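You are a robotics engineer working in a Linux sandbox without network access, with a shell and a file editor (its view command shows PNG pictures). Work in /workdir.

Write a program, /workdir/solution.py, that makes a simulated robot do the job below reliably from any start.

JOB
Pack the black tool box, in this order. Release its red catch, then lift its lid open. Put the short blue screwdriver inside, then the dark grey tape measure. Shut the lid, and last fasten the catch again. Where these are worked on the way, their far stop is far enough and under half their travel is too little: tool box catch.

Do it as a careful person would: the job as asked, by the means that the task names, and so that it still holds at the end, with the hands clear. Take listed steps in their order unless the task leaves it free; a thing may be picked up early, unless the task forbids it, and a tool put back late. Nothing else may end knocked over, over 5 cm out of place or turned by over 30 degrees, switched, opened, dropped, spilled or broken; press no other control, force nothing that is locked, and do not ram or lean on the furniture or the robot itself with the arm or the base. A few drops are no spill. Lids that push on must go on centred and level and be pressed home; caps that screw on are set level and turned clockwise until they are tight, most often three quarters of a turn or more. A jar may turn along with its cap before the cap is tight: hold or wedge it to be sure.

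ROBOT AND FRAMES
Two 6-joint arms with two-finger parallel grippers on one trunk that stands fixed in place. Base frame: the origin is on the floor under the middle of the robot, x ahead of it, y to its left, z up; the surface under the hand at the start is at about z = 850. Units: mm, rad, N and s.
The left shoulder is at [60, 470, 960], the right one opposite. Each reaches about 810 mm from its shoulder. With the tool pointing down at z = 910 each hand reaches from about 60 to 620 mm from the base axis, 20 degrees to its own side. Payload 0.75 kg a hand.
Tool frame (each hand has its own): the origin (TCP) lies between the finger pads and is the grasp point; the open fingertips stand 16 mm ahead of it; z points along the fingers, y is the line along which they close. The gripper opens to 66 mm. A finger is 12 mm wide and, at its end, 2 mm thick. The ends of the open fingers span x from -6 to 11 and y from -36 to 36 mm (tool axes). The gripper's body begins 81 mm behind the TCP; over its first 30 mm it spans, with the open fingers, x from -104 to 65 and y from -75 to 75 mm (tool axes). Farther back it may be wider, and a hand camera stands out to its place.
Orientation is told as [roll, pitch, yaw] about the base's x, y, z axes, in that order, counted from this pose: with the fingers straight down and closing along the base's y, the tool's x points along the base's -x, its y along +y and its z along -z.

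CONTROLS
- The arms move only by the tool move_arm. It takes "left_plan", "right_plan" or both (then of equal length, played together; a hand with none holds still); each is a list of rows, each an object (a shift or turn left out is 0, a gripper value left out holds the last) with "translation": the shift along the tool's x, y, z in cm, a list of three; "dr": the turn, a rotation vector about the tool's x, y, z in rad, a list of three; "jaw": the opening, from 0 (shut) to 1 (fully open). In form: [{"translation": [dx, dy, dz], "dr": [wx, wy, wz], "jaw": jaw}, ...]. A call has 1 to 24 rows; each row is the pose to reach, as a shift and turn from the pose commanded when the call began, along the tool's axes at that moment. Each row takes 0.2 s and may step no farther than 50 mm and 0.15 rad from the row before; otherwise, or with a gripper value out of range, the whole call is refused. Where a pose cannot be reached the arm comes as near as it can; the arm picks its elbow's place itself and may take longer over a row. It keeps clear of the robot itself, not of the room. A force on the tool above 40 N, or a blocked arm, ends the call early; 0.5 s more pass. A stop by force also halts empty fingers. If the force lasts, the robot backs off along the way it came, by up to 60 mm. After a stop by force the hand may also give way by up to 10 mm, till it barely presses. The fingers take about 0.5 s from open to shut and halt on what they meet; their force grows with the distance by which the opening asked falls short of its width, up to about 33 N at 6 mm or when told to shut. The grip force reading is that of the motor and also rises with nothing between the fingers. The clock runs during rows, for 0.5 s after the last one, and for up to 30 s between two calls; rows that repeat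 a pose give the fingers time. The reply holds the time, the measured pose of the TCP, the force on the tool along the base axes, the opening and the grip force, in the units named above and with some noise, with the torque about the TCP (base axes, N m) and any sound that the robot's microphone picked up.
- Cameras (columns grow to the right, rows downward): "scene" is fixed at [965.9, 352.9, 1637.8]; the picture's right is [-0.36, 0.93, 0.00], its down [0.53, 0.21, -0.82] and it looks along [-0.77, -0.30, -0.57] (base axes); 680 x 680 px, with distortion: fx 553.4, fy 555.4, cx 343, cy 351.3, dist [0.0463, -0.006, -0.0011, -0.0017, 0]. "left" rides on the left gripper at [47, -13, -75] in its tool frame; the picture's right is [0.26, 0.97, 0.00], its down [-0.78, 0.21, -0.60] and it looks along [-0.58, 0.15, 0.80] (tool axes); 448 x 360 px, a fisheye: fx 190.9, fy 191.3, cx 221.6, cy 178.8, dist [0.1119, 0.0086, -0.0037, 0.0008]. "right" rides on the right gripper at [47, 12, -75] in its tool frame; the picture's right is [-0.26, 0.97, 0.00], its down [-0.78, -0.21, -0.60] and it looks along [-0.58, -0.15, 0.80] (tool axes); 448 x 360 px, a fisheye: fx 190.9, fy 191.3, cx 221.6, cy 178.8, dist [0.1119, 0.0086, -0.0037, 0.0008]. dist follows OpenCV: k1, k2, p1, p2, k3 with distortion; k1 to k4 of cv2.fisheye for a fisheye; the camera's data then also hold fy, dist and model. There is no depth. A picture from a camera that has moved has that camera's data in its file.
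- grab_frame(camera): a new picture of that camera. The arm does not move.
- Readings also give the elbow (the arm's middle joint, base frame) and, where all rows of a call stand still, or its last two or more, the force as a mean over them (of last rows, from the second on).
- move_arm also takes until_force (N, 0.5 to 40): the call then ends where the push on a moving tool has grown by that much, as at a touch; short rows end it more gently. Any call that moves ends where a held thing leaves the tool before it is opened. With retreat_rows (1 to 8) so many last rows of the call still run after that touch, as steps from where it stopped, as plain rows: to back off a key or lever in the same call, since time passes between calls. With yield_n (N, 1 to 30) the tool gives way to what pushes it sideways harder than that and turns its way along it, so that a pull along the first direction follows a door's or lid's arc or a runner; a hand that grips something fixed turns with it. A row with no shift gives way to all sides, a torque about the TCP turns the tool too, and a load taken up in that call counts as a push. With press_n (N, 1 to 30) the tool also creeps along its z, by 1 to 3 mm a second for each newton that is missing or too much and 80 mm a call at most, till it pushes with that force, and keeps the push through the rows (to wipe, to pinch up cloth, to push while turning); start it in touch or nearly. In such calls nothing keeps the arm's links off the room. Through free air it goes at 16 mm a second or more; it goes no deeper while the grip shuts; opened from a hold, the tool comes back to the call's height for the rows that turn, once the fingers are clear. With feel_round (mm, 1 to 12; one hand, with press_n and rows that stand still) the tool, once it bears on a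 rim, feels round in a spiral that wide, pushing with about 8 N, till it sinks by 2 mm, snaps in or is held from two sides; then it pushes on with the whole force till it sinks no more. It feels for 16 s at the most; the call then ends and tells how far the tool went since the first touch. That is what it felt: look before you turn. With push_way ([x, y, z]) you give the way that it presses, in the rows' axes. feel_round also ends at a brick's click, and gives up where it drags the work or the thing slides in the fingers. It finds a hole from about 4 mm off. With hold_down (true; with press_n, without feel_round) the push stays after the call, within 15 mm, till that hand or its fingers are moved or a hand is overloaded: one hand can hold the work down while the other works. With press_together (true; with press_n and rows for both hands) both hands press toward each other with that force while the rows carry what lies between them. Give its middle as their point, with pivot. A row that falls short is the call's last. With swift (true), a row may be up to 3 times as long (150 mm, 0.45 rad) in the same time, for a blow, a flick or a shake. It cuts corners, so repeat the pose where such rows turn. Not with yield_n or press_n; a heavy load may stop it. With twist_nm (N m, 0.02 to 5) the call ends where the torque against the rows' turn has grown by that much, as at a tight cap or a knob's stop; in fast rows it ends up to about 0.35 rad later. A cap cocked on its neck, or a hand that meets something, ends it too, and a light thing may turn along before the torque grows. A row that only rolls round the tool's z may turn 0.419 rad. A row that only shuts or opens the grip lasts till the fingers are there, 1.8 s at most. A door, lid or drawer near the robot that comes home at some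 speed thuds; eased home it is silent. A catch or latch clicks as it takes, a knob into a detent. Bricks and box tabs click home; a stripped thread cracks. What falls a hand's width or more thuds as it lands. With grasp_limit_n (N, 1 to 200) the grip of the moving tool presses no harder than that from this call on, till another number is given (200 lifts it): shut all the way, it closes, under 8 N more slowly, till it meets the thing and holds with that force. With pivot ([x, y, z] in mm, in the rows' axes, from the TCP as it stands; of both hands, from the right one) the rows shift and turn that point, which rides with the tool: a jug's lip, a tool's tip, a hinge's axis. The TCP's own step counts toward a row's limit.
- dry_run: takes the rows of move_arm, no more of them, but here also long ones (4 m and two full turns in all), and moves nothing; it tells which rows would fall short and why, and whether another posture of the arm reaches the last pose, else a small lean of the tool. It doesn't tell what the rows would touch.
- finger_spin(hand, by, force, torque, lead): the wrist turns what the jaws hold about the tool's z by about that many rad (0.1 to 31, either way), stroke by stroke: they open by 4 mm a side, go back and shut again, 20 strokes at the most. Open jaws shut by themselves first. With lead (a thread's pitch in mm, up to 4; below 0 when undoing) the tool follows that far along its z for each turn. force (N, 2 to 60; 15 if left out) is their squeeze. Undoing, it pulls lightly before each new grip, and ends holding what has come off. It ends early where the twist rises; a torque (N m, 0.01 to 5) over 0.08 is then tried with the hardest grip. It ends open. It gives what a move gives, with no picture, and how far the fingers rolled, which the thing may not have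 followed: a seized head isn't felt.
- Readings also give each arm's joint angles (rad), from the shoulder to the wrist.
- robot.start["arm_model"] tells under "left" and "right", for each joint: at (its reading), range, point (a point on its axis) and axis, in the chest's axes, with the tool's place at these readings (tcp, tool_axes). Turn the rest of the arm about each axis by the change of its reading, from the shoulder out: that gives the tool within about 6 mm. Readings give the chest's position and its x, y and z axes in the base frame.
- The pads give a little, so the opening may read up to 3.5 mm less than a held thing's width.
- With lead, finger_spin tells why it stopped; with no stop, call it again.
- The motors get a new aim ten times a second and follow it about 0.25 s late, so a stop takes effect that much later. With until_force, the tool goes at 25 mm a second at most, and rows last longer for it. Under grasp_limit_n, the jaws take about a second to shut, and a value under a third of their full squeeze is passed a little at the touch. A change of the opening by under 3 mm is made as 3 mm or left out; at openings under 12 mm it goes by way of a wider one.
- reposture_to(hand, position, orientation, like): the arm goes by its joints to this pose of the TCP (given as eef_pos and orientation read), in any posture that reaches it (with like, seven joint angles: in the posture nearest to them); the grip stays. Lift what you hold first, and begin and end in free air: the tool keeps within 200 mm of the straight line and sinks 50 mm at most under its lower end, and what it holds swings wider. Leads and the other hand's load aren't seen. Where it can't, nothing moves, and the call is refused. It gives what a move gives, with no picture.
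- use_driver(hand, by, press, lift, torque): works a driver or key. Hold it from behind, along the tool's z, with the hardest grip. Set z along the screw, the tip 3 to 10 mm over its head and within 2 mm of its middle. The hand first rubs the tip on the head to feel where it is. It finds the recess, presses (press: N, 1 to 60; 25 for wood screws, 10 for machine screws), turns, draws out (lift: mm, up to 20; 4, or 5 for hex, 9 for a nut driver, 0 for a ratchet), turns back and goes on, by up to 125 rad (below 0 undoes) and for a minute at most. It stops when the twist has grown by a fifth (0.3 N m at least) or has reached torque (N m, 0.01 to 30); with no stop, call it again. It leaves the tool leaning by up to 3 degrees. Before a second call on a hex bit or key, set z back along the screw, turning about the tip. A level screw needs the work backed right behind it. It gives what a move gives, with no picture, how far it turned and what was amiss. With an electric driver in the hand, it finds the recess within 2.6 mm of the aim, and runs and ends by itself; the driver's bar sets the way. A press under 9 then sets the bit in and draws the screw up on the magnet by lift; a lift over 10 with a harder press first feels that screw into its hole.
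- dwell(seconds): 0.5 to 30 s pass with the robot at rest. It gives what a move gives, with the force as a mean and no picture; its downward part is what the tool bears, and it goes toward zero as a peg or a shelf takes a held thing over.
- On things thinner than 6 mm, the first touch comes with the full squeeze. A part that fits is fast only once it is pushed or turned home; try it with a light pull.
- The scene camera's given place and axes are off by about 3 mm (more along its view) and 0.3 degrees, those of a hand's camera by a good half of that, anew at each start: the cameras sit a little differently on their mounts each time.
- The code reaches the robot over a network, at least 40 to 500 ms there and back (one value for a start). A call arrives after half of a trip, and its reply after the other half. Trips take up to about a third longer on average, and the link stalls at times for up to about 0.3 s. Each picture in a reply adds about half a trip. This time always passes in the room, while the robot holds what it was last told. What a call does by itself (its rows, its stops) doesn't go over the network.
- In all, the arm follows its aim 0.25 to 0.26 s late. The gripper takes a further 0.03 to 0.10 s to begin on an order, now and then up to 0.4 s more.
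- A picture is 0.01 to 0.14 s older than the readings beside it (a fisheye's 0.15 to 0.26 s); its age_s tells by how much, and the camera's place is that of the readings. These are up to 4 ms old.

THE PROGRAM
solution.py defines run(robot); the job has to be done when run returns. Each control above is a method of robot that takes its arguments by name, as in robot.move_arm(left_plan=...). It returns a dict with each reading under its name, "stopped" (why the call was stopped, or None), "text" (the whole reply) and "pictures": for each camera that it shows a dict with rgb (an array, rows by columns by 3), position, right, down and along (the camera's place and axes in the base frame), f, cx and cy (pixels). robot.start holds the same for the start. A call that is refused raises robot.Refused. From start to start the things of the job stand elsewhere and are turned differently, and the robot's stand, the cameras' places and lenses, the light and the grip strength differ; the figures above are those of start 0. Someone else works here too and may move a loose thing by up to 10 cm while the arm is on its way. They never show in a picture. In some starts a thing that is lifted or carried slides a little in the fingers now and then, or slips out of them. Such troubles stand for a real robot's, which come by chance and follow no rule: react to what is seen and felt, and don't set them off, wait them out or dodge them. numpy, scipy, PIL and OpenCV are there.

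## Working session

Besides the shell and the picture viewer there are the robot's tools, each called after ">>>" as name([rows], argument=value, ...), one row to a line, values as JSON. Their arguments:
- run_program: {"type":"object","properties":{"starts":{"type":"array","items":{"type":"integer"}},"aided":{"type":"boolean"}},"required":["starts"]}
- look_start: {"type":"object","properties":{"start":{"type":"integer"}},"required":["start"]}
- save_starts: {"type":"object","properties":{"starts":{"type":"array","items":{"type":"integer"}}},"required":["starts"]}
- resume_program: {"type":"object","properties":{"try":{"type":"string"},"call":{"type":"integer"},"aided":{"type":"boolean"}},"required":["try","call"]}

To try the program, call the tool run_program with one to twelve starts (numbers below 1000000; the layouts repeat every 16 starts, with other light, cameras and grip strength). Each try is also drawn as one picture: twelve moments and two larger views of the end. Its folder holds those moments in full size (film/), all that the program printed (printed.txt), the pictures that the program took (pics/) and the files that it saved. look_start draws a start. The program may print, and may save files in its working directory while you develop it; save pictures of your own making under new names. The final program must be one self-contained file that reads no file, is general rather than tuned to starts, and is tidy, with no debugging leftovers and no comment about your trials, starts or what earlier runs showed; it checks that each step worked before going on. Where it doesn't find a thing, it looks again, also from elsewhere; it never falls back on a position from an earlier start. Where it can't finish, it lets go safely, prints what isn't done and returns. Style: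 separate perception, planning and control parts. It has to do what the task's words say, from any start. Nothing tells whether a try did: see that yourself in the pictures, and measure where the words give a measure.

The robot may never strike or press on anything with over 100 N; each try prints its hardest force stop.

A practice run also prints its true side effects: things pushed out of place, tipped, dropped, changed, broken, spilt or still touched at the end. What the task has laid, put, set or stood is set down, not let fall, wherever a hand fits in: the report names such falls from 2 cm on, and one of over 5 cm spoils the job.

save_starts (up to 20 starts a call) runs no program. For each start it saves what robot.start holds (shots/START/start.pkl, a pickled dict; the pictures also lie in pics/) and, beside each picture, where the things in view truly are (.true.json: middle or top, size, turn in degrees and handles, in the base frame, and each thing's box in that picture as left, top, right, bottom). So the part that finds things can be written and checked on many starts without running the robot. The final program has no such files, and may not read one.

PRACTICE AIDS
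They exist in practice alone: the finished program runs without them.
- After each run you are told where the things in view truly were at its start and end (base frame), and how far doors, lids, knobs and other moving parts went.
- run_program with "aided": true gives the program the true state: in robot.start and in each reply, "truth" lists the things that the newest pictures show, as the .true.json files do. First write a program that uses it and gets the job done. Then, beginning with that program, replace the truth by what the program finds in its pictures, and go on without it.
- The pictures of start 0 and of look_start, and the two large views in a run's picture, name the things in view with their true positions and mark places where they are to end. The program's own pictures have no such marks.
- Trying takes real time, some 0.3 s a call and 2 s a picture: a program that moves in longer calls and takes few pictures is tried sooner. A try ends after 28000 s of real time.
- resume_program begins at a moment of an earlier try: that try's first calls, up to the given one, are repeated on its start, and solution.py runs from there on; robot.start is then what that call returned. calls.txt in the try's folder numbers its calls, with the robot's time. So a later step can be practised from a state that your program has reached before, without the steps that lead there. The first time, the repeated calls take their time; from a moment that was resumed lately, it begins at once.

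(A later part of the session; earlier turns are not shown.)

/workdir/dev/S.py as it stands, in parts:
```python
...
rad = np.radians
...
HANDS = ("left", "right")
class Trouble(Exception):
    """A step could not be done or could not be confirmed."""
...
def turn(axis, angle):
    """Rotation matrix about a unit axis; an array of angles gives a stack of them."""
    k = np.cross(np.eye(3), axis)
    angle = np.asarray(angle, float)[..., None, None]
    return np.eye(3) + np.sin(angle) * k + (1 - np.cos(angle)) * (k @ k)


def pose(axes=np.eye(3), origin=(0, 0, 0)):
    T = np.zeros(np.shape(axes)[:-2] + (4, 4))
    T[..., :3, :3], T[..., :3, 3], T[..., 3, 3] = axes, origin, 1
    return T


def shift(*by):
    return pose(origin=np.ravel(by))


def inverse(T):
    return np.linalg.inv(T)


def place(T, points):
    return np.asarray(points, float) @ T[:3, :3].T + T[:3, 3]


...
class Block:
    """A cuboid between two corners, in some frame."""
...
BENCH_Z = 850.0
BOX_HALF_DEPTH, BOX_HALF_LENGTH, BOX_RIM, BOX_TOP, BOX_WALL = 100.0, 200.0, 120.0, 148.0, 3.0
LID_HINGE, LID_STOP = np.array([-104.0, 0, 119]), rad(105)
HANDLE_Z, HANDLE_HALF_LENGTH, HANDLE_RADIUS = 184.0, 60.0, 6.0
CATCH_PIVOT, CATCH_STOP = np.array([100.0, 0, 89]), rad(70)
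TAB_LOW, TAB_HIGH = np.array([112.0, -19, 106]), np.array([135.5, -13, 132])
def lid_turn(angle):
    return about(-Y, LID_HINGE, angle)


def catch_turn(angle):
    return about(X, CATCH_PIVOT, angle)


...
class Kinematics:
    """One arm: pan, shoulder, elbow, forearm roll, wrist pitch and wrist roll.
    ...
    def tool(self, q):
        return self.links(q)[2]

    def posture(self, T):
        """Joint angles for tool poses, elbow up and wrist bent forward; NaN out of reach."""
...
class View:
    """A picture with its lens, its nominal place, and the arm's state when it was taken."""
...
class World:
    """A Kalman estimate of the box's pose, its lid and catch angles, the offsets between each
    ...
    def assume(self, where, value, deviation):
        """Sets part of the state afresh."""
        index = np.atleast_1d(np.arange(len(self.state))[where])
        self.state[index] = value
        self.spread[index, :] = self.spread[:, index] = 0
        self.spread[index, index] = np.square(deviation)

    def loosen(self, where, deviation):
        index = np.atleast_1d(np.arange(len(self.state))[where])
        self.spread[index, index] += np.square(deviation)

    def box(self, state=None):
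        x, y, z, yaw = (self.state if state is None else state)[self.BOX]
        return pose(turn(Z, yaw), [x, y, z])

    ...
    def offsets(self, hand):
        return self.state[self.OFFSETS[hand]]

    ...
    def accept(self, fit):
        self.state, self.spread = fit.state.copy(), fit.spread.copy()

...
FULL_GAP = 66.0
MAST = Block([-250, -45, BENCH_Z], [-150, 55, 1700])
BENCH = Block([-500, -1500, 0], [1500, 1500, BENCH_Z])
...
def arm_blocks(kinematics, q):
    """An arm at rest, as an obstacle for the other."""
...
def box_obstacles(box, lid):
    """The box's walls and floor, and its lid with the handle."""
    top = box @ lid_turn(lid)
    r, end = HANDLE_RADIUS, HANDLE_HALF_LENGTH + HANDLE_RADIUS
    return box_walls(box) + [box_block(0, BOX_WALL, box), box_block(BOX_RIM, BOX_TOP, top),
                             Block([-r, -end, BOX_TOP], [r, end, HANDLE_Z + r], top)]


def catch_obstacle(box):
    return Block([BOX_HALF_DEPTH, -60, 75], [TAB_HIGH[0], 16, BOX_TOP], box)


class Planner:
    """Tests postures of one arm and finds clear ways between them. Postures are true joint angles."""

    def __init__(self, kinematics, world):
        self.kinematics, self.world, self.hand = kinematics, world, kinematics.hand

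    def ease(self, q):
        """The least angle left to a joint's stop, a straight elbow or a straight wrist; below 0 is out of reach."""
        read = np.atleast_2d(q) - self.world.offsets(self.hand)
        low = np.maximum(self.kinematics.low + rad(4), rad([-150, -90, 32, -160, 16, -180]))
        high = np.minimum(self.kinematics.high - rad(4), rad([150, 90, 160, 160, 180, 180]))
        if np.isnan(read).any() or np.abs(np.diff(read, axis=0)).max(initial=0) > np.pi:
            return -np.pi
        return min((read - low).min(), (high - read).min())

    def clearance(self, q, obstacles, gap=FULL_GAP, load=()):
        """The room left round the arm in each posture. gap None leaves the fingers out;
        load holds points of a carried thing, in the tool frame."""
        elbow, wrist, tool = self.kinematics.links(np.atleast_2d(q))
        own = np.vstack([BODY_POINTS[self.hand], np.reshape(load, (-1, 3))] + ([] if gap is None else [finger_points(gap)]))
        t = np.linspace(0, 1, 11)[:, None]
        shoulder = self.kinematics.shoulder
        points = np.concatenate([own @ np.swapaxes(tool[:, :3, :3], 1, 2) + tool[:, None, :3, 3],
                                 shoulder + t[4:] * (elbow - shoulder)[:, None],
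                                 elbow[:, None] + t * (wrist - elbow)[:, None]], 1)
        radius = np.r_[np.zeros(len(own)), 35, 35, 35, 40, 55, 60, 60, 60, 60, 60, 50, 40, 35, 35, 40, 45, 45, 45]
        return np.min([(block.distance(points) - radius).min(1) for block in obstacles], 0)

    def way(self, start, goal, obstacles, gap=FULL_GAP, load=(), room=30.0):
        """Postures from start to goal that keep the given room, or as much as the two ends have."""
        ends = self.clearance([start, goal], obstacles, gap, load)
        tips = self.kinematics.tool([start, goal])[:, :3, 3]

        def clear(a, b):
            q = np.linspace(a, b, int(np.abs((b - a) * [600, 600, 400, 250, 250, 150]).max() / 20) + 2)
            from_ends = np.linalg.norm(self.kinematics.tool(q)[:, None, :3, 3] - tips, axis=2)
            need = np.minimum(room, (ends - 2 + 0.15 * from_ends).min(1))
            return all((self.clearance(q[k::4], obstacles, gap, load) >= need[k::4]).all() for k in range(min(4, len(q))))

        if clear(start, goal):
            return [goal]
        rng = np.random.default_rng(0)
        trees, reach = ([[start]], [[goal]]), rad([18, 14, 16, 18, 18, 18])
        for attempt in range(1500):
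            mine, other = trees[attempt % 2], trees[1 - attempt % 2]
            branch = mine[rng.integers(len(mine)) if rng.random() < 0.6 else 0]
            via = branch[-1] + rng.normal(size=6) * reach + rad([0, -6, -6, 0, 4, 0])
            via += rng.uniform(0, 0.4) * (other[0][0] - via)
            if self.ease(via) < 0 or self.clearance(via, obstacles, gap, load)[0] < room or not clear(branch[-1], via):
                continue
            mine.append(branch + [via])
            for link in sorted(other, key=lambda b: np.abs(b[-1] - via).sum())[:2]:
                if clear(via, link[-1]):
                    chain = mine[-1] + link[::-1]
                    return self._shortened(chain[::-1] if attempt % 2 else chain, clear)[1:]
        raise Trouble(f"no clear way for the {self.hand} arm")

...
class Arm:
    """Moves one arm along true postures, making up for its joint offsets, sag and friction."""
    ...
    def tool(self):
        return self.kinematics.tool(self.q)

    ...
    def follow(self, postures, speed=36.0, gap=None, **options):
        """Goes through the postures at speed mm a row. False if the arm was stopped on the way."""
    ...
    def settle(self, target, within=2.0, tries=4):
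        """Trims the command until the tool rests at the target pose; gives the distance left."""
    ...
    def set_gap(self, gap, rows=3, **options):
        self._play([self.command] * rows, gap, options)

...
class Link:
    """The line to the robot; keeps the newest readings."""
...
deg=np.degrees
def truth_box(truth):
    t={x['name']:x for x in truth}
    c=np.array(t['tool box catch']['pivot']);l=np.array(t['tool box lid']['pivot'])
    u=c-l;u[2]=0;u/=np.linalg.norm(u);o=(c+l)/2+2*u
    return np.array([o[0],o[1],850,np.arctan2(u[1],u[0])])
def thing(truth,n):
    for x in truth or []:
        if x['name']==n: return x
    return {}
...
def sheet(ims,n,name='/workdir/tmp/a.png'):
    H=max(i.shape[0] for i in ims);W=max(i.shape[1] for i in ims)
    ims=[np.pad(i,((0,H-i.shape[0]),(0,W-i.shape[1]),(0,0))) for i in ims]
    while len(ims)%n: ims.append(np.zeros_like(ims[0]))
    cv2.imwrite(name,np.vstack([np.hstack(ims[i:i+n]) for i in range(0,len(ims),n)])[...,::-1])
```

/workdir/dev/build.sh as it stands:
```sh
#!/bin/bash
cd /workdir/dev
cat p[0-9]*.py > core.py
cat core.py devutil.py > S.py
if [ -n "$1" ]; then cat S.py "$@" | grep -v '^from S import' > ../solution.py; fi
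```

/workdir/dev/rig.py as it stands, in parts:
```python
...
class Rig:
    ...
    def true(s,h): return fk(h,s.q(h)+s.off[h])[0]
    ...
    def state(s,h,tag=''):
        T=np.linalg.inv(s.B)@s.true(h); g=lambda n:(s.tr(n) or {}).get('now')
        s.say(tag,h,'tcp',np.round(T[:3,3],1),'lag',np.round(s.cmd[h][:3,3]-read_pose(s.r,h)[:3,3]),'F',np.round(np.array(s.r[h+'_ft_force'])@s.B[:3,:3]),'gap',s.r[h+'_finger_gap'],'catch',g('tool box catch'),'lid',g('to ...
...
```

```bash
cd /workdir/dev; python3 - <<'E'
s=open('p3a_planning.py').read()
old=s[s.index('    def ease(self, q):'):s.index('    def clearance(')]
new='''    def ease(self, q):
        """The least angle left to a joint's stop, a straight elbow or a straight wrist; below 0 is out of reach."""
        read = q - self.world.offsets(self.hand)
        low = np.maximum(self.kinematics.low + rad(3), rad([-150, -90, 28, -160, 16, -180]))
        high = np.minimum(self.kinematics.high - rad(3), rad([150, 90, 160, 160, 180, 180]))
        return np.nan_to_num(np.minimum(read - low, high - read).min(-1), nan=-np.pi)

'''
s=s.replace(old,new)
s=s.replace('''    def way(self''','''    def strain(self, q, obstacles, gap=FULL_GAP, load=(), room=16.0):
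        """A cost for each posture that grows near the arm's limits and near obstacles."""
        ease, cost = self.ease(q), np.full(len(q), np.inf)
        reached = ease > 0
        if reached.any():
            tight = np.maximum(1 - self.clearance(q[reached], obstacles, gap, load) / room, 0)
            cost[reached] = 3 * np.maximum(1 - ease[reached] / rad(20), 0) ** 2 + np.where(tight < 0.8, 8 * tight ** 2, np.inf)
        return cost

    def stroke(self, stations, gap=FULL_GAP, load=(), room=16.0):
        """Picks one tool pose at each station so that the whole is cheap and smooth."""
        chains, totals = np.zeros((1, 0, 6)), np.zeros(1)
        for station in stations:
            q = self.kinematics.posture(station.poses)
            cost = station.cost + self.strain(q, station.obstacles, gap, load, room)
            q, cost = q[np.isfinite(cost)], cost[np.isfinite(cost)]
            if len(q) == 0:
                return Stroke(np.inf, self.hand, None)
            steps = np.zeros((1, len(q)))
            if chains.shape[1]:
                steps = (((q - chains[:, -1, None]) / rad(12)) ** 2).sum(-1)
            best = (totals[:, None] + steps).argmin(0)
            totals = totals[best] + steps[best, np.arange(len(q))] + cost
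            chains = np.concatenate([chains[best], q[:, None]], 1)
        return Stroke(totals.min() / len(stations), self.hand, chains[totals.argmin()])

    def way(self''')
s=s.replace('''class Planner:''','''Station = namedtuple("Station", "poses cost obstacles")
Stroke = namedtuple("Stroke", "cost hand postures")


class Planner:''')
open('p3a_planning.py','w').write(s)
E
cat > p3b_strokes.py <<'E'
# ======================================================================================
# Planning: strokes on the catch and the lid
# ======================================================================================

CATCH_GAP, FINGER_TIP = 44.0, 16.0


def choices(*ranges):
    """Every combination of the values, as one flat array for each range."""
    return [grid.ravel() for grid in np.meshgrid(*ranges, indexing="ij")]


def catch_stations(box, start, end, obstacles):
    """One finger's inner face sweeps the tab from one angle to another and a little beyond.

    The hand slants toward the side that the tab swings to, and leans away from the box.
    """
    slant, lean, flip = choices(rad(np.arange(20, 61, 5)), rad(np.arange(-4, 57, 4)), [0, np.pi])
    axes = turn(X, slant) @ turn(Y, lean + np.pi) @ turn(Z, flip)
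    cost = ((slant - rad(42)) / rad(20)) ** 2 + ((lean - rad(25)) / rad(30)) ** 2
    way = np.sign(end - start)
    to_tip = axes[:, :, 2] * FINGER_TIP + turn(X, slant) @ Y * way * CATCH_GAP / 2

    def station(angle, off, back=0.0):
        skew = np.clip(way * (slant - angle), 0, 1)
        z = 119 - 7 * np.minimum(skew / rad(20), 1)
        y = (TAB_HIGH if way > 0 else TAB_LOW)[1] + way * (off + np.minimum((TAB_HIGH[2] - z) * np.tan(skew), 18))
        tip = place(catch_turn(angle), np.stack([np.full_like(y, 125), y, z], 1))
        return Station(box @ pose(axes, tip - to_tip - back * axes[:, :, 2]), cost, obstacles)

    return ([station(start, 10, 35), station(start, 10)] + [station(angle, 0) for angle in np.linspace(start, end, 6)]
            + [station(end, -5), station(end, 8), station(end, 8, 35)])


def handle_stations(box, hand, angles, obstacles):
    """The fingers pinch the handle's bar, which may roll between them as the lid swings."""
    side = np.sign(box[1, 1]) * (1 if hand == "left" else -1)
    roll, lean, flip = choices(rad(np.arange(-70, 41, 10)), rad(np.arange(0, 71, 10)), [np.pi / 2, -np.pi / 2])
    grip = pose(turn(-Y, roll) @ turn(-X, side * lean + np.pi) @ turn(Z, flip), [0, side * 30, HANDLE_Z])
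    cost = ((roll + rad(20)) / rad(60)) ** 2 + (lean / rad(60)) ** 2

    def station(angle, back=0.0):
        return Station(box @ lid_turn(angle) @ grip @ shift(0, 0, -back), cost, obstacles + box_obstacles(box, angle)[:-1])

    return [station(angles[0], 45)] + [station(angle) for angle in angles] + [station(angles[-1], 45)]


E
./build.sh
cat > t.py <<'E'
from S import *
for s in range(16):
    st=pickle.load(open(f'../shots/{s}/start.pkl','rb')); tb=truth_box(json.load(open(f'../shots/{s}/pics/000_scene.true.json'))['things'])
    K={h:Kinematics(h,st) for h in HANDS}; w=World(K); w.state[:4]=tb; B=w.box(); obs=box_obstacles(B,0)+[MAST,BENCH]
    t=time.time(); out=[]
    for a,b in ((0,70),(70,0)):
        for h in HANDS:
            P=Planner(K[h],w); r=P.stroke(catch_stations(B,rad(a),rad(b),obs),CATCH_GAP)
            if r.postures is not None: out.append(f'{a}{h[0]} {r.cost:.1f} e{deg(P.ease(r.postures).min()):.0f} c{P.clearance(r.postures,obs,CATCH_GAP).min():.0f}')
    t=time.time()-t
    for h in HANDS:
        P=Planner(K[h],w);best=None
        for top in (15,25,35,45,60,75,90,105):
            r=P.stroke(handle_stations(B,h,np.linspace(0,rad(top),top//10+2),[MAST,BENCH]),12,room=12)
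            if r.cost>6: break
            best=(top,round(r.cost,1))
        out.append(f'{h[0]} lid {best}')
    print(s,tb[:2].round(),round(deg(tb[3])),f'{t:.1f}s',' | '.join(out))
E
python3 t.py
```

```text
0 [346. -89.] 15 1.0s 0r 1.3 e9 c9 | 70r 1.5 e9 c5 | l lid (105, np.float64(0.8)) | r lid (105, np.float64(0.8))
1 [332. -52.] -176 5.4s 0l 0.2 e20 c17 | 0r 0.4 e15 c17 | 70l 0.2 e16 c19 | 70r 0.4 e16 c22 | l lid (105, np.float64(3.4)) | r lid (105, np.float64(3.4))
2 [422. -52.] 171 3.9s 0l 0.6 e14 c18 | 0r 1.8 e11 c19 | 70l 0.5 e15 c15 | 70r 1.0 e14 c18 | l lid (25, np.float64(0.7)) | r lid (105, np.float64(4.5))
3 [368.   6.] 176 3.0s 0l 0.6 e20 c19 | 70l 0.6 e16 c18 | 70r 1.6 e12 c23 | l lid (60, np.float64(1.7)) | r lid (105, np.float64(4.5))
4 [300. -50.] 180 4.8s 0l 0.2 e18 c17 | 0r 0.9 e13 c18 | 70l 0.2 e19 c22 | 70r 0.7 e15 c22 | l lid (105, np.float64(3.0)) | r lid (105, np.float64(1.6))
5 [361. -55.] 179 5.4s 0l 0.4 e17 c18 | 0r 0.7 e15 c17 | 70l 0.4 e16 c18 | 70r 0.6 e16 c18 | l lid (60, np.float64(3.6)) | r lid (105, np.float64(3.1))
6 [420. -34.] 180 4.4s 0l 0.6 e16 c23 | 0r 0.9 e14 c18 | 70l 0.5 e13 c19 | 70r 0.5 e17 c23 | l lid (45, np.float64(2.1)) | r lid (60, np.float64(3.8))
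7 [ 365. -120.] -167 6.4s 0l 0.2 e27 c14 | 0r 0.1 e25 c14 | 70l 0.2 e26 c15 | 70r 0.1 e24 c15 | l lid (105, np.float64(4.7)) | r lid (60, np.float64(1.7))
8 [382.  14.] 176 3.1s 0l 0.7 e17 c19 | 70l 0.7 e18 c19 | 70r 2.0 e11 c19 | l lid (60, np.float64(3.2)) | r lid (75, np.float64(3.4))
9 [427.  13.] 175 3.3s 0l 0.8 e11 c18 | 70l 0.7 e11 c15 | 70r 2.3 e10 c19 | l lid (45, np.float64(2.2)) | r lid (60, np.float64(4.1))
10 [311.  50.] 180 3.3s 0l 0.4 e18 c18 | 70l 0.4 e18 c17 | 70r 3.3 e1 c19 | l lid (105, np.float64(1.8)) | r lid (105, np.float64(3.8))
11 [484. -50.] 180 4.1s 0l 0.5 e16 c18 | 0r 0.8 e15 c18 | 70l 0.4 e16 c19 | 70r 0.4 e17 c23 | l lid (25, np.float64(1.7)) | r lid (35, np.float64(1.2))
12 [354. -97.] 5 1.2s 0r 0.3 e19 c14 | 70r 0.4 e18 c9 | l lid (105, np.float64(0.7)) | r lid (105, np.float64(0.7))
13 [321. -88.] -3 2.8s 0r 0.1 e22 c17 | 70r 0.1 e24 c14 | l lid (105, np.float64(0.7)) | r lid (105, np.float64(0.6))
14 [395. -17.] 179 3.7s 0l 0.6 e17 c23 | 0r 1.3 e12 c18 | 70l 0.5 e16 c18 | 70r 0.8 e16 c19 | l lid (60, np.float64(3.9)) | r lid (60, np.float64(1.7))
15 [352.  50.] 180 3.3s 0l 0.5 e17 c18 | 70l 0.5 e17 c18 | 70r 2.9 e6 c19 | l lid (105, np.float64(3.1)) | r lid (75, np.float64(4.1))
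```

```bash
cd /workdir/dev; cat > p5_rig.py <<'E'
DOWN = turn(Y, np.pi)


def other(hand):
    return HANDS[hand == "left"]


def side_of(hand):
    return 1 if hand == "left" else -1


class Rig:
    """Both arms and the cameras, with what is known of the scene."""

    def __init__(self, robot):
        self.link = Link(robot)
        kinematics = {hand: Kinematics(hand, robot.start) for hand in HANDS}
        self.world = World(kinematics)
        self.arms = {hand: Arm(self.link, kinematics[hand], self.world) for hand in HANDS}
        self.planners = {hand: Planner(kinematics[hand], self.world) for hand in HANDS}
        self.box_known = False
        self.loose = {}

    def fixtures(self, hand):
        """What a hand has to keep clear of, the box aside."""
        arm = self.arms[other(hand)]
        return [MAST, BENCH, *self.loose.values(), *arm_blocks(arm.kinematics, arm.q)]

    def obstacles(self, hand):
        if not self.box_known:
            return self.fixtures(hand) + [Block([150, -380, BENCH_Z], [650, 380, BENCH_Z + 200])]
        return self.fixtures(hand) + box_obstacles(self.world.box(), self.world.lid)

    def travel(self, hand, goal, gap=None, load=()):
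        """Takes an arm to a posture or a pose by a clear way."""
        arm = self.arms[hand]
        goal = arm.kinematics.posture(goal) if goal.ndim == 2 else goal
        obstacles = self.obstacles(hand) + ([catch_obstacle(self.world.box())] if self.box_known else [])
        for _ in range(3):
            if arm.follow(self.planners[hand].way(arm.q, goal, obstacles, load=load), gap=gap):
                return
        raise Trouble(f"the {hand} arm is blocked")

    def park(self, hand):
        self.travel(hand, pose(DOWN, [300, side_of(hand) * 470, 1190]))

    def scene_view(self):
        return View("scene", self.link.picture("scene"))

    def look(self, hand, with_tab=False):
        """Takes a picture with a hand and refines the box's place and that arm's offsets by it."""
        view = self.arms[hand].view()
        self.world.loosen(World.OFFSETS[hand], rad(0.25))
        fit = self.world.fit([view], with_tab)
        if fit and fit.share > 0.55 and fit.surprise < 6:
            self.world.accept(fit)
        return view, fit

    def find_box(self):
        for hand in HANDS:
            self.park(hand)
        fit = self.world.find_box(self.scene_view())
        self.world.accept(fit)
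        self.box_known = True

    def calibrate(self, hand):
        box, k = self.world.box(), side_of(hand)
        frame = box @ pose(turn(Z, 0 if box[0, 0] > 0 else np.pi))
        for origin, angles in (([0, k * 260, 290], [0, 0, -k * 60]), ([-110, k * 60, 260], [0, 0, -k * 30]),
                               ([-130, k * 30, 230], [-k * 30, -20, 0])):
            target = frame @ pose(Rotation.from_euler("xyz", angles, degrees=True).as_matrix() @ DOWN, origin)
            q = self.arms[hand].kinematics.posture(target)
            if np.isfinite(self.planners[hand].strain(q[None], self.obstacles(hand), room=30)[0]):
                self.travel(hand, q)
                self.look(hand, True)


E
cat >> devutil.py <<'E'

LOG={'views':[],'calls':[]}
def note(*a):
    with open('notes.txt','a') as f: print(*a,file=f)
def tnow(reply,name):
    return thing(reply.get('truth'),name).get('now')
def instrument():
    call0=Link.call
    def call(self,name,**kw):
        r=call0(self,name,**kw)
        h='left' if 'left_plan' in kw else 'right'
        LOG['calls'].append((name,kw,{k:v for k,v in r.items() if k!='pictures'}))
        self.n=getattr(self,'n',0)+1
        snd=[l for l in r['text'].split('\n') if 'sound' in l.lower() or 'heard' in l.lower() or 'microph' in l.lower()]
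        note(f"  c{self.n} {name} {h[0]} rows{len(kw.get(h+'_plan',[]))} t{r['clock']:.0f} pos{np.round(r[h+'_eef_pos']).tolist()} F{np.round(r[h+'_ft_force']).tolist()} gap{r[h+'_finger_gap']} g{r[h+'_grip_force']} stop={r['stopped']}",'OOR' if 'out of reach' in r['text'] else '',snd or '',tnow(r,'tool box catch'),tnow(r,'tool box lid'))
        return r
    Link.call=call
    pic0=Link.picture
    def picture(self,c):
        self.n=getattr(self,'n',0)+1
        r=self.robot.grab_frame(camera=c); self.truth=r.get('truth')
        LOG['truth']=self.truth
        return r['pictures'][c]
    Link.picture=picture
    init0=View.__init__
    def init(self,name,picture,tool=None,q=None,gap=None):
        init0(self,name,picture,tool,q,gap)
        w=LOG.get('world')
        LOG['views'].append(dict(args=(name,picture,tool,q,gap),truth=LOG.get('truth'),state=None if w is None else w.state.copy(),spread=None if w is None else w.spread.copy()))
        note(f"  view {len(LOG['views'])-1} {name}")
    View.__init__=init
    winit=World.__init__
    def wi(self,k):
        winit(self,k); LOG['world']=self
    World.__init__=wi
    fit0=World.accept
def save_log(robot):
    pickle.dump(dict(views=LOG['views'],calls=LOG['calls'],start={k:v for k,v in robot.start.items()}),open('log.pkl','wb'))
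def load_log(d):
    L=pickle.load(open(glob.glob(f'/workdir/runs/{d}*/log.pkl')[0],'rb')); st=L['start']
    K={h:Kinematics(h,st) for h in HANDS}
    def get(i):
        e=L['views'][i]; w=World(K); w.state,w.spread=e['state'].copy(),e['spread'].copy()
        return View(*e['args']),w,e['truth']
    return L,get
def guarded(fn):
    def run(robot):
        instrument()
        try: fn(robot)
        except Exception:
            import traceback; traceback.print_exc(limit=-4,file=sys.stdout)
        save_log(robot)
    return run
E
cat > e5.py <<'E'
from S import *
def catch(g,a,b):
    box=g.world.box()
    s=min((g.planners[h].stroke(catch_stations(box,a,b,g.obstacles(h)),CATCH_GAP) for h in HANDS),key=lambda s:s.cost)
    h=s.hand; arm=g.arms[h]; K=arm.kinematics
    g.park(other(h))
    if h not in g.done: g.calibrate(h); g.done.add(h)
    s=g.planners[h].stroke(catch_stations(g.world.box(),a,b,g.obstacles(h)),CATCH_GAP)
    note('stroke',h,s.cost,deg(s.postures).round().tolist())
    T=inverse(g.world.box())@K.tool(s.postures)
    g.travel(h,s.postures[0],gap=CATCH_GAP)
    v,f=g.look(h,True); note('fit',f and (f.share,f.score,f.surprise))
    T=g.world.box()@T; q=K.posture(T)
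    note('settle',arm.settle(T[0]))
    arm.follow(q[1:2],12); note('settle',arm.settle(T[1])); arm.view()
    for k in range(2,9):
        arm.follow(q[k:k+1],6); note(k,'err',(inverse(T[k])@arm.tool)[:3,3].round(1))
    note('settle',arm.settle(T[8],tries=1)); arm.view()
    arm.follow(q[9:],12); arm.view()
    g.world.assume(World.CATCH_ANGLE,b,rad(2))
    return h
def main(robot):
    g=Rig(robot); g.done=set()
    g.find_box()
    note('box',g.world.state[:4],truth_box(robot.start['truth']))
    h=catch(g,0,CATCH_STOP)
    print('catch',tnow(g.link.reply,'tool box catch'))
    h=catch(g,CATCH_STOP,0)
    print('catch',tnow(g.link.reply,'tool box catch'))
    h=catch(g,0,CATCH_STOP)
    print('catch',tnow(g.link.reply,'tool box catch'))
    arm=g.arms[h];K=arm.kinematics
    s=g.planners[h].stroke(handle_stations(g.world.box(),h,np.linspace(0,rad(30),5),g.fixtures(h)),12,room=12)
    g.travel(h,s.postures[0],gap=40); T=inverse(g.world.box())@K.tool(s.postures)
    v,f=g.look(h,True); T=g.world.box()@T; q=K.posture(T)
    arm.follow(q[1:2],12); note('settle',arm.settle(T[1])); arm.view()
    arm.set_gap(0); 
    for k in range(2,6):
        arm.follow(q[k:k+1],8); note(k,'err',(inverse(T[k])@arm.tool)[:3,3].round(1))
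    g.scene_view(); arm.view()
    print('lid',tnow(g.link.reply,'tool box lid'))
    arm.set_gap(30); arm.follow(q[6:],10); g.link.call('dwell',seconds=2)
    print('lid',tnow(g.link.reply,'tool box lid'))
run=guarded(main)
E
./build.sh e5.py
```

```text
(no output)
```

>>> run_program(starts=[3], aided=true)

```text
start 3: the program ran to its end; ended at 148 s after 77 calls; force stops 0; side effects: none; picture: runs/007_start3/film.png
truly, at the start (base frame, mm): tool box catch middle [258.0, 22.0, 961.0], turned to 0.0 degrees (shut 0.0, open 70.0); tool box lid middle [368.0, 6.0, 996.0], turned to -0.0 degrees (shut 0.0, open 105.0); stubby screwdriver middle [368.0, 417.0, 866.0], turned 153.0 degrees; tool box middle [372.0, 6.0, 912.0], turned -4.0 degrees; tape measure middle [406.0, -397.0, 883.0], turned 77.0 degrees; bronze bush of cover one middle [620.0, 322.0, 884.0], slid to 0.0 (shut 0.0, open 14.0)
truly, at the end (base frame, mm): tool box catch middle [259.0, 33.0, 938.0], turned to 70.0 degrees (shut 0.0, open 70.0); tool box lid middle [368.0, 4.0, 996.0], turned to -0.0 degrees (shut 0.0, open 105.0); stubby screwdriver middle [368.0, 417.0, 866.0], turned 153.0 degrees; tool box middle [373.0, 3.0, 912.0], turned -3.0 degrees; tape measure middle [406.0, -397.0, 883.0], turned 77.0 degrees; ball bearing middle [620.0, 72.0, 859.0], turned -90.0 degrees; grease tin middle [630.0, -48.0, 869.0], turned -90.0 degrees; ball bearing middle [650.0, 182.0, 859.0], turned -90.0 degrees; bronze bush of cover one middle [620.0, 322.0, 884.0], slid to 0.0 (shut 0.0, open 14.0); bearing cover middle [620.0, 322.0, 865.0], turned -90.0 degrees; right bench drawer middle [428.0, -118.0, 715.0], slid to 0.0 (shut 0.0, open 380.0); heater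 switch middle [767.0, 140.0, 890.0], turned to 0.0 degrees (shut 0.0, open 90.0)
truly, parts that move: tool box catch turns from 0 (shut) to 70 (open) degrees: 0 at the start, 0 to 70 on the way, 70 at the end; tool box lid turns from 0 (shut) to 105 (open) degrees: -0 at the start, -0 to 27.5 on the way, -0 at the end; bronze bush of cover one slides from 0 (shut) to 14 (open) mm: 0 at the start, 0 to 0 on the way, 0 at the end; press lever turns from 0 (shut) to 95 (open) degrees: -0 at the start, -0 to -0 on the way, -0 at the end; left bench drawer slides from 0 (shut) to 380 (open) mm: 0 at the start, 0 to 0 on the way, 0 at the end; press ram slides from 0 (shut) to 42 (open) mm: -0 at the start, -0 to -0 on the way, -0 at the end; right bench drawer slides from 0 (shut) to 380 (open) mm: 0 at the start, 0 to 0 on the way, 0 at the end; heater switch turns from 0 (shut) to 90 (open) degrees: 0 at the start, 0 to 0 on the way, 0 at the end
catch 70.0
catch 0.0
catch 70.0
lid 27.4
lid -0.0
```

```bash
cd /workdir/runs/007_start3; cut -c1-220 notes.txt
```

```text
  c1 move_arm l rows3 t1 pos[298.0, 470.0, 1192.0] F[-9.0, 2.0, -12.0] gap65.9 g0.0 stop=None   0.0 -0.0
  c2 move_arm r rows3 t3 pos[300.0, -470.0, 1190.0] F[-10.0, -1.0, -14.0] gap65.9 g0.2 stop=None   0.0 -0.0
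  view 0 scene
box [367.03869265   5.02329379 849.89222047  -3.20561883] [368.00404861   5.62719298 850.           3.07795322]
  c4 move_arm r rows3 t11 pos[300.0, -470.0, 1191.0] F[-4.0, 0.0, -4.0] gap65.9 g0.0 stop=None   0.0 -0.0
  c5 move_arm l rows12 t14 pos[381.0, 265.0, 1146.0] F[-12.0, 9.0, -10.0] gap65.9 g0.1 stop=None   0.0 -0.0
  view 1 left
  c7 move_arm l rows9 t17 pos[262.0, 74.0, 1113.0] F[-8.0, 18.0, -10.0] gap65.9 g0.1 stop=None   0.0 -0.0
  view 2 left
  c9 move_arm l rows9 t21 pos[241.0, 42.0, 1075.0] F[6.0, -14.0, 5.0] gap65.9 g0.1 stop=None   0.0 -0.0
  view 3 left
stroke left 0.6440042801636344 [[-87.0, 5.0, 120.0, 77.0, 41.0, 24.0], [-83.0, 10.0, 117.0, 81.0, 37.0, 22.0], [-83.0, 8.0, 119.0, 82.0, 37.0, 20.0], [-82.0, 7.0, 122.0, 84.0, 36.0, 19.0], [-82.0, 5.0, 124.0, 86.0, 36.0,
  c11 move_arm l rows14 t28 pos[46.0, 38.0, 1052.0] F[-2.0, -13.0, 2.0] gap44.0 g0.0 stop=None   0.0 -0.0
  c12 move_arm l rows14 t32 pos[203.0, 36.0, 978.0] F[-2.0, -1.0, 5.0] gap44.0 g0.2 stop=None   0.0 -0.0
  view 4 left
fit (np.float64(0.914572864321608), np.float64(85.1684150662429), np.float64(2.137687835637112))
  c14 move_arm l rows2 t34 pos[208.0, 36.0, 978.0] F[-2.0, 8.0, 4.0] gap44.0 g0.1 stop=None   0.0 -0.0
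settle 1.5602333116102194
  c15 move_arm l rows5 t35 pos[229.0, 19.0, 960.0] F[-3.0, 12.0, 4.0] gap44.0 g0.0 stop=None   0.0 -0.0
settle 1.5026437666807297
  view 5 left
  c17 move_arm l rows4 t38 pos[230.0, 28.0, 957.0] F[0.0, -15.0, -6.0] gap44.2 g0.7 stop=None   0.0 -0.0
2 err [-1.6 -2.1  1.6]
  c18 move_arm l rows5 t39 pos[228.0, 39.0, 954.0] F[-2.0, -17.0, -5.0] gap44.2 g0.5 stop=None   13.2 -0.0
3 err [-5.1 -1.7  1.4]
  c19 move_arm l rows5 t41 pos[230.0, 52.0, 952.0] F[-1.0, -14.0, -5.0] gap44.2 g0.7 stop=None   30.7 -0.0
4 err [-2.1 -1.2  0.6]
  c20 move_arm l rows4 t43 pos[230.0, 60.0, 949.0] F[-1.0, -17.0, -4.0] gap44.5 g1.6 stop=None   43.8 -0.0
5 err [-2.   0.8 -0.3]
  c21 move_arm l rows4 t44 pos[230.0, 62.0, 945.0] F[-4.0, 2.0, 4.0] gap44.4 g1.5 stop=None   51.4 -0.0
6 err [-0.4  4.  -1.9]
  c22 move_arm l rows4 t46 pos[230.0, 62.0, 938.0] F[-0.0, -2.0, 7.0] gap44.7 g2.2 stop=None   65.1 -0.0
7 err [ 0.5  4.8 -1.8]
  c23 move_arm l rows4 t48 pos[230.0, 62.0, 935.0] F[0.0, -8.0, 8.0] gap44.9 g3.5 stop=None   70.0 -0.0
8 err [ 1.5  6.3 -2.5]
  c24 move_arm l rows2 t49 pos[230.0, 64.0, 935.0] F[2.0, -3.0, 10.0] gap45.8 g5.8 stop=None   70.0 -0.0
settle 6.588479570281574
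  view 6 left
  c26 move_arm l rows7 t52 pos[211.0, 80.0, 959.0] F[3.0, -12.0, -6.0] gap44.0 g0.1 stop=None   70.0 -0.0
  view 7 left
  c28 move_arm r rows3 t56 pos[302.0, -470.0, 1192.0] F[-2.0, -2.0, -2.0] gap65.9 g0.0 stop=None   70.0 -0.0
stroke left 0.5991768727502621 [[-84.0, 5.0, 122.0, 72.0, 36.0, 32.0], [-81.0, 10.0, 119.0, 77.0, 33.0, 28.0], [-81.0, 10.0, 118.0, 74.0, 33.0, 31.0], [-81.0, 8.0, 117.0, 71.0, 34.0, 36.0], [-80.0, 5.0, 119.0, 75.0, 32.0
  c29 move_arm l rows19 t64 pos[214.0, 51.0, 954.0] F[-2.0, -0.0, 6.0] gap44.0 g0.1 stop=None   70.0 -0.0
  view 8 left
fit (np.float64(0.9359605911330049), np.float64(80.54600089679977), np.float64(1.0781303801428794))
settle 0.9288555950687748
  c31 move_arm l rows5 t66 pos[235.0, 34.0, 932.0] F[-4.0, 11.0, 4.0] gap44.0 g0.1 stop=None   70.0 -0.0
  c32 move_arm l rows2 t68 pos[234.0, 34.0, 931.0] F[-2.0, 10.0, 2.0] gap44.0 g0.0 stop=None   70.0 -0.0
settle 1.1112005219489138
  view 9 left
  c34 move_arm l rows5 t70 pos[233.0, 32.0, 938.0] F[1.0, -2.0, -8.0] gap44.0 g0.1 stop=None   70.0 -0.0
2 err [-0.5 -2.3  0.8]
  c35 move_arm l rows5 t72 pos[234.0, 33.0, 949.0] F[0.0, -1.0, -11.0] gap44.2 g1.0 stop=None   67.9 -0.0
3 err [-2.  -4.6  2.2]
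  c36 move_arm l rows8 t74 pos[234.0, 34.0, 968.0] F[2.0, -10.0, -7.0] gap44.1 g0.2 stop=None   49.3 -0.0
4 err [-0.7 -3.5  2.8]
  c37 move_arm l rows5 t76 pos[235.0, 32.0, 976.0] F[3.0, -1.0, -11.0] gap44.2 g0.8 stop=None   40.2 -0.0
5 err [-0.8 -5.6  3.3]
  c38 move_arm l rows5 t78 pos[236.0, 28.0, 985.0] F[1.0, 5.0, -9.0] gap44.5 g1.7 stop=None   24.2 -0.0
6 err [ 0.2 -4.8  2.3]
  c39 move_arm l rows5 t80 pos[236.0, 21.0, 997.0] F[1.0, 10.0, -5.0] gap44.2 g0.7 stop=None   2.7 -0.0
7 err [ 3.9  0.  -0.8]
  c40 move_arm l rows4 t81 pos[236.0, 17.0, 997.0] F[-2.0, 20.0, 2.0] gap44.5 g1.7 stop=None   -0.0 -0.0
8 err [ 4.8 -0.4 -0.8]
  c41 move_arm l rows2 t83 pos[236.0, 15.0, 995.0] F[1.0, 19.0, 1.0] gap44.5 g1.3 stop=None   -0.0 -0.0
settle 3.6001131327084797
  view 10 left
  c43 move_arm l rows6 t85 pos[214.0, 46.0, 1014.0] F[3.0, -14.0, -3.0] gap44.0 g0.1 stop=None   0.0 -0.0
  view 11 left
  c45 move_arm r rows3 t90 pos[301.0, -469.0, 1191.0] F[3.0, -1.0, 5.0] gap65.9 g0.0 stop=None   0.0 -0.0
stroke left 0.6465492386642996 [[-86.0, 5.0, 119.0, 77.0, 40.0, 24.0], [-83.0, 10.0, 116.0, 81.0, 37.0, 22.0], [-82.0, 9.0, 119.0, 82.0, 37.0, 21.0], [-82.0, 7.0, 121.0, 84.0, 36.0, 19.0], [-81.0, 5.0, 124.0, 86.0, 36.0,
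  c46 move_arm l rows21 t98 pos[208.0, 38.0, 980.0] F[-1.0, 6.0, 2.0] gap44.0 g0.0 stop=None   0.0 -0.0
  view 12 left
fit (np.float64(0.9203980099502488), np.float64(85.85827302326817), np.float64(2.0803388742232127))
  c48 move_arm l rows2 t100 pos[208.0, 33.0, 979.0] F[-2.0, 12.0, 2.0] gap44.0 g0.2 stop=None   0.0 -0.0
settle 0.8719742883025765
  c49 move_arm l rows5 t101 pos[230.0, 16.0, 961.0] F[-3.0, 11.0, 3.0] gap44.0 g0.0 stop=None   0.0 -0.0
settle 1.7626283678709809
  view 13 left
  c51 move_arm l rows4 t104 pos[231.0, 25.0, 958.0] F[1.0, -16.0, -4.0] gap44.2 g0.5 stop=None   2.1 -0.0
2 err [-0.4  0.1  1. ]
  c52 move_arm l rows5 t105 pos[231.0, 37.0, 956.0] F[0.0, -15.0, -4.0] gap44.1 g0.4 stop=None   15.5 -0.0
3 err [-1.1  0.5  1.2]
  c53 move_arm l rows5 t107 pos[230.0, 48.0, 953.0] F[0.0, -16.0, -5.0] gap44.2 g0.1 stop=None   29.4 -0.0
4 err [-2.3 -0.1  0.8]
  c54 move_arm l rows4 t109 pos[231.0, 55.0, 949.0] F[-1.0, -17.0, -4.0] gap44.5 g2.1 stop=None   41.4 -0.0
5 err [-2.2  2.8  1.3]
  c55 move_arm l rows4 t110 pos[231.0, 57.0, 946.0] F[0.0, -8.0, 2.0] gap44.7 g1.7 stop=None   49.6 -0.0
6 err [-0.8  5.2 -1.2]
  c56 move_arm l rows5 t112 pos[231.0, 59.0, 938.0] F[2.0, -3.0, 7.0] gap44.5 g2.1 stop=None   65.9 -0.0
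7 err [ 1.6  4.4 -0.8]
  c57 move_arm l rows4 t114 pos[232.0, 59.0, 935.0] F[1.0, -2.0, 7.0] gap44.9 g3.2 stop=None   70.0 -0.0
8 err [ 3.   7.2 -1.6]
  c58 move_arm l rows2 t115 pos[232.0, 60.0, 935.0] F[3.0, -13.0, 11.0] gap46.1 g6.5 stop=None   70.0 -0.0
settle 7.266802758551185
  view 14 left
  c60 move_arm l rows7 t118 pos[210.0, 76.0, 958.0] F[3.0, -14.0, -5.0] gap44.0 g0.1 stop=None   70.0 -0.0
  view 15 left
  c62 move_arm l rows13 t123 pos[259.0, 73.0, 1205.0] F[-2.0, 11.0, -9.0] gap40.0 g0.1 stop=None   70.0 -0.0
  c63 move_arm l rows13 t126 pos[372.0, 52.0, 1075.0] F[0.0, -2.0, 6.0] gap40.0 g0.1 stop=None   70.0 -0.0
  view 16 left
  c65 move_arm l rows7 t129 pos[374.0, 34.0, 1033.0] F[2.0, -0.0, 6.0] gap40.0 g0.3 stop=None   70.0 -0.0
  c66 move_arm l rows2 t130 pos[371.0, 32.0, 1030.0] F[0.0, -2.0, 6.0] gap40.0 g0.1 stop=None   70.0 -0.0
settle 1.9509799392864124
  view 17 left
  c68 move_arm l rows3 t132 pos[372.0, 32.0, 1029.0] F[3.0, -5.0, 8.0] gap9.4 g33.4 stop=None   70.0 -0.0
  c69 move_arm l rows4 t134 pos[376.0, 32.0, 1036.0] F[-13.0, 15.0, -13.0] gap9.2 g32.8 stop=None   70.0 3.5
2 err [ 0.7 -6.8  5.8]
  c70 move_arm l rows6 t136 pos[388.0, 31.0, 1050.0] F[-18.0, 19.0, -14.0] gap9.0 g33.1 stop=None   70.0 12.0
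3 err [ 0.2 -5.7  4.4]
  c71 move_arm l rows5 t138 pos[402.0, 29.0, 1060.0] F[-18.0, 19.0, -14.0] gap9.0 g33.4 stop=None   70.0 19.7
4 err [-0.5 -4.9  4.9]
  c72 move_arm l rows5 t140 pos[415.0, 28.0, 1069.0] F[-18.0, 20.0, -14.0] gap8.5 g32.9 stop=None   70.0 27.4
5 err [-0.4 -4.3  3.8]
  view 18 scene
  view 19 left
  c75 move_arm l rows3 t142 pos[417.0, 28.0, 1070.0] F[-10.0, 10.0, -8.0] gap30.2 g1.7 stop=None   70.0 23.2
  c76 move_arm l rows7 t144 pos[406.0, 46.0, 1114.0] F[0.0, -4.0, -8.0] gap29.5 g0.0 stop=None  ['heard: thud'] 70.0 -0.0
  c77 dwell r rows0 t147 pos[301.0, -469.0, 1190.0] F[-1.0, 0.0, 1.0] gap65.9 g0.2 stop=None   70.0 -0.0
```

View /workdir/runs/007_start3/film.png

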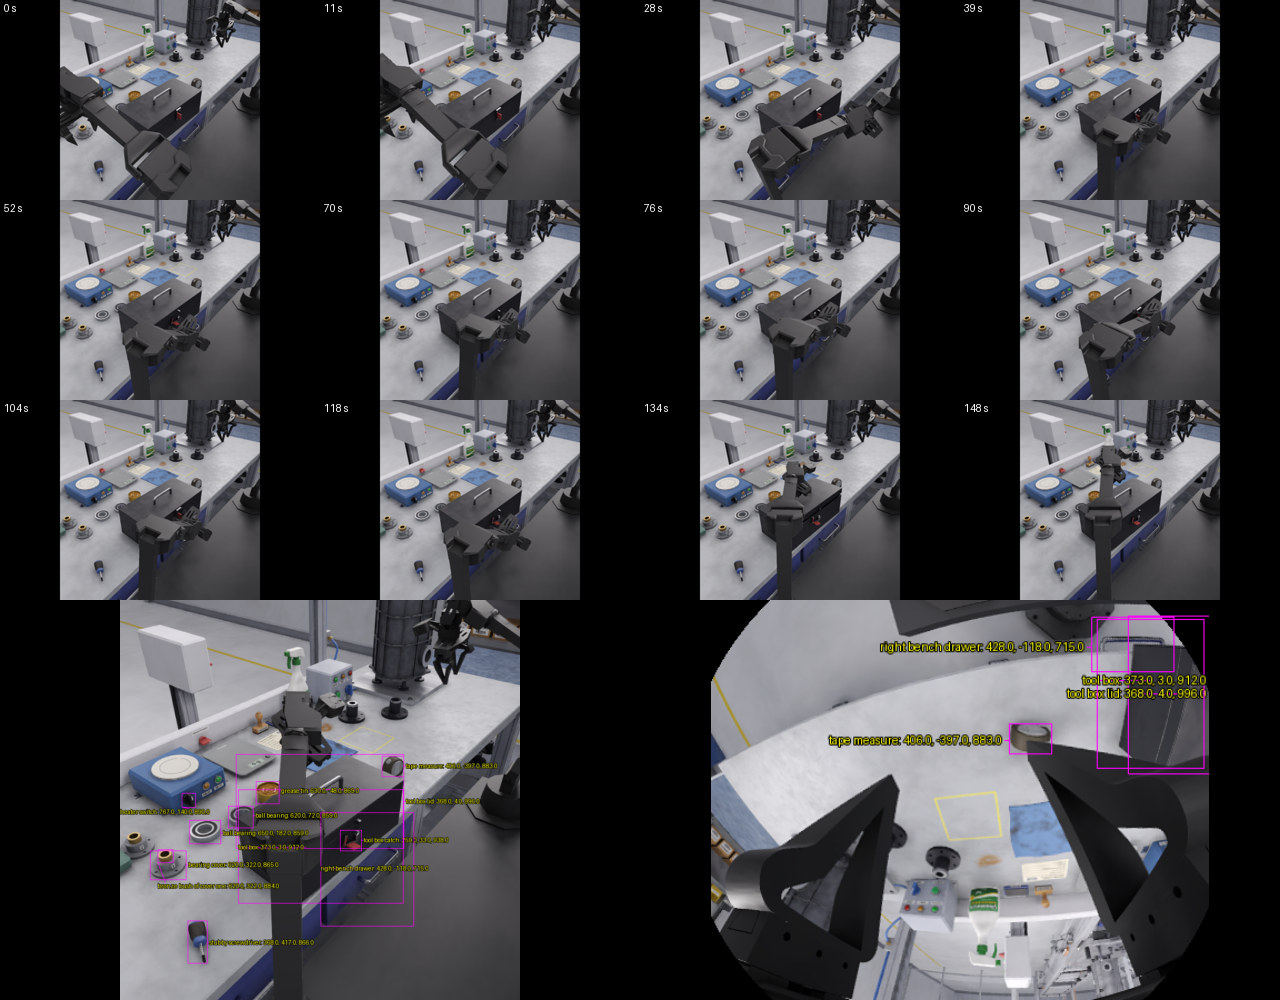

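```bash
cd /workdir/dev; python3 - <<'E'
s=open('p3b_strokes.py').read()
s=s[:s.index('def handle_stations')]
s+='''def end_of(box, hand):
    """The sign of the box's y at the end that is nearer to a hand."""
    return np.sign(box[1, 1]) * (1 if hand == "left" else -1)


def lid_stations(box, grips, cost, angles, fixtures, back):
    """The hand comes up to the lid, goes round with it, and draws back."""
    def station(angle, back=0.0):
        obstacles = fixtures + box_obstacles(box, angle)[:-1]
        return Station(box @ lid_turn(angle) @ grips @ shift(0, 0, -back), cost, obstacles)

    steps = np.linspace(*angles, int(abs(angles[1] - angles[0]) / rad(11)) + 2)
    return [station(steps[0], back)] + [station(angle) for angle in steps] + [station(steps[-1], back)]


def handle_stations(box, hand, angles, fixtures):
    """The fingers pinch the handle's bar, which may roll between them as the lid swings."""
    end = end_of(box, hand)
    roll, lean, flip = choices(rad(np.arange(-50, 31, 10)), rad(np.arange(0, 51, 10)), [np.pi / 2, -np.pi / 2])
    grips = pose(turn(-Y, roll) @ turn(-X, end * lean + np.pi) @ turn(Z, flip), [0, end * 20, HANDLE_Z])
    cost = ((roll + rad(15)) / rad(40)) ** 2 + (lean / rad(50)) ** 2
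    return lid_stations(box, grips, cost, angles, fixtures, 50)


def fork_stations(box, hand, angles, fixtures):
    """The open fingers lie over and under the lid's edge near a front corner, and it rests on one of them."""
    end = end_of(box, hand)
    swivel, tilt, flip = choices(rad(np.arange(-30, 91, 10)), rad([-14, -7, 0, 7, 14]), [np.pi / 2, -np.pi / 2])
    axes = turn(Z, -end * swivel) @ turn(X, end * np.pi / 2 + tilt) @ turn(Z, flip + np.pi / 2)
    grips = pose(axes, [55, end * 155, (BOX_RIM + BOX_TOP) / 2]) @ shift(0, 0, -33)
    cost = (tilt / rad(12)) ** 2 + (swivel / rad(90)) ** 2
    return lid_stations(box, grips, cost, angles, fixtures, 65)


'''
s=s.replace("CATCH_GAP, FINGER_TIP = 44.0, 16.0","CATCH_GAP, HANDLE_GAP, FORK_GAP, FINGER_TIP = 44.0, 40.0, 56.0, 16.0\nHANDOVER = rad(22)")
open('p3b_strokes.py','w').write(s)
E
./build.sh
cat > t.py <<'E'
from S import *
for s in range(16):
    st=pickle.load(open(f'../shots/{s}/start.pkl','rb')); tb=truth_box(json.load(open(f'../shots/{s}/pics/000_scene.true.json'))['things'])
    K={h:Kinematics(h,st) for h in HANDS}; w=World(K); w.state[:4]=tb; B=w.box()
    t=time.time(); out=[]
    for h in HANDS:
        P=Planner(K[h],w)
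        r=P.stroke(handle_stations(B,h,(0,HANDOVER),[MAST,BENCH]),HANDLE_GAP,room=14)
        out.append(f'{h[0]} handle {r.cost:.1f}'+('' if r.postures is None else f' e{deg(P.ease(r.postures).min()):.0f}'))
        r=P.stroke(fork_stations(B,h,(HANDOVER,LID_STOP),[MAST,BENCH]),FORK_GAP,room=12)
        out.append(f'{h[0]} fork {r.cost:.1f}'+('' if r.postures is None else f' e{deg(P.ease(r.postures).min()):.0f} step{deg(np.abs(np.diff(r.postures,axis=0)).max()):.0f}'))
    print(s,tb[:2].round(),round(deg(tb[3])),f'{time.time()-t:.1f}s',' | '.join(out))
E
python3 t.py
```

```text
0 [346. -89.] 15 1.6s l handle 0.8 e18 | l fork 1.9 e14 step13 | r handle 0.5 e17 | r fork 1.2 e18 step10
1 [332. -52.] -176 1.9s l handle 0.7 e24 | l fork 1.1 e28 step13 | r handle 0.5 e22 | r fork 1.3 e16 step14
2 [422. -52.] 171 1.7s l handle 1.2 e14 | l fork 1.6 e9 step13 | r handle 0.6 e19 | r fork 1.2 e19 step13
3 [368.   6.] 176 1.7s l handle 0.7 e31 | l fork 1.2 e15 step13 | r handle 0.7 e32 | r fork 1.2 e22 step13
4 [300. -50.] 180 2.1s l handle 0.7 e27 | l fork 1.2 e26 step13 | r handle 0.5 e18 | r fork 1.3 e19 step16
5 [361. -55.] 179 1.8s l handle 0.8 e13 | l fork 1.1 e24 step13 | r handle 0.5 e17 | r fork 1.2 e19 step14
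6 [420. -34.] 180 1.6s l handle 0.9 e17 | l fork 1.2 e21 step13 | r handle 0.7 e25 | r fork 1.2 e20 step13
7 [ 365. -120.] -167 1.8s l handle 1.3 e13 | l fork 1.1 e23 step12 | r handle 0.4 e17 | r fork 1.7 e15 step16
8 [382.  14.] 176 1.7s l handle 0.7 e29 | l fork 1.2 e20 step13 | r handle 0.7 e26 | r fork 1.1 e23 step13
9 [427.  13.] 175 1.8s l handle 0.9 e28 | l fork 1.3 e18 step14 | r handle 0.9 e25 | r fork 1.1 e23 step13
10 [311.  50.] 180 2.0s l handle 0.5 e26 | l fork 1.3 e19 step15 | r handle 0.7 e28 | r fork 1.1 e25 step13
11 [484. -50.] 180 1.5s l handle 2.2 e11 | l fork 1.5 e15 step14 | r handle 0.9 e22 | r fork 1.4 e15 step14
12 [354. -97.] 5 1.9s l handle 0.9 e18 | l fork 1.4 e8 step14 | r handle 0.5 e17 | r fork 1.3 e19 step15
13 [321. -88.] -3 2.0s l handle 0.7 e22 | l fork 1.2 e19 step15 | r handle 0.5 e22 | r fork 1.5 e17 step13
14 [395. -17.] 179 1.8s l handle 0.7 e17 | l fork 1.2 e20 step13 | r handle 0.7 e29 | r fork 1.2 e17 step13
15 [352.  50.] 180 1.7s l handle 0.5 e17 | l fork 1.2 e19 step14 | r handle 0.7 e20 | r fork 1.1 e24 step13
```

```bash
cd /workdir/dev; cat > t.py <<'E'
from S import *
import collections
D=collections.defaultdict(list)
for s in range(16):
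    seen={}
    for c in ('scene','left','right'):
        for x in json.load(open(f'../shots/{s}/pics/000_{c}.true.json'))['things']: seen.setdefault(x['name'],x)
    for n,x in seen.items(): D[n].append((s,x))
for n,l in D.items():
    m=np.array([x.get('middle') or x.get('top') for s,x in l]); print(n,len(l),m.min(0),m.max(0),l[0][1].get('size'))
print(D['press lever'][0]); print(D['tool box'][0]);print(D['tape measure'][0]);print(D['stubby screwdriver'][0]); print(D['tool box lid'][0])
ims=[cv2.imread(f'../shots/{s}/pics/000_scene.png')[...,::-1] for s in (11,9,6,2)]
sheet(ims,2)
E
python3 t.py
```

```text
Traceback (most recent call last):
  File "/workdir/dev/t.py", line 10, in <module>
    m=np.array([x.get('middle') or x.get('top') for s,x in l]); print(n,len(l),m.min(0),m.max(0),l[0][1].get('size'))
                                                                               ~~~~~^^^
TypeError: '<=' not supported between instances of 'NoneType' and 'NoneType'
```

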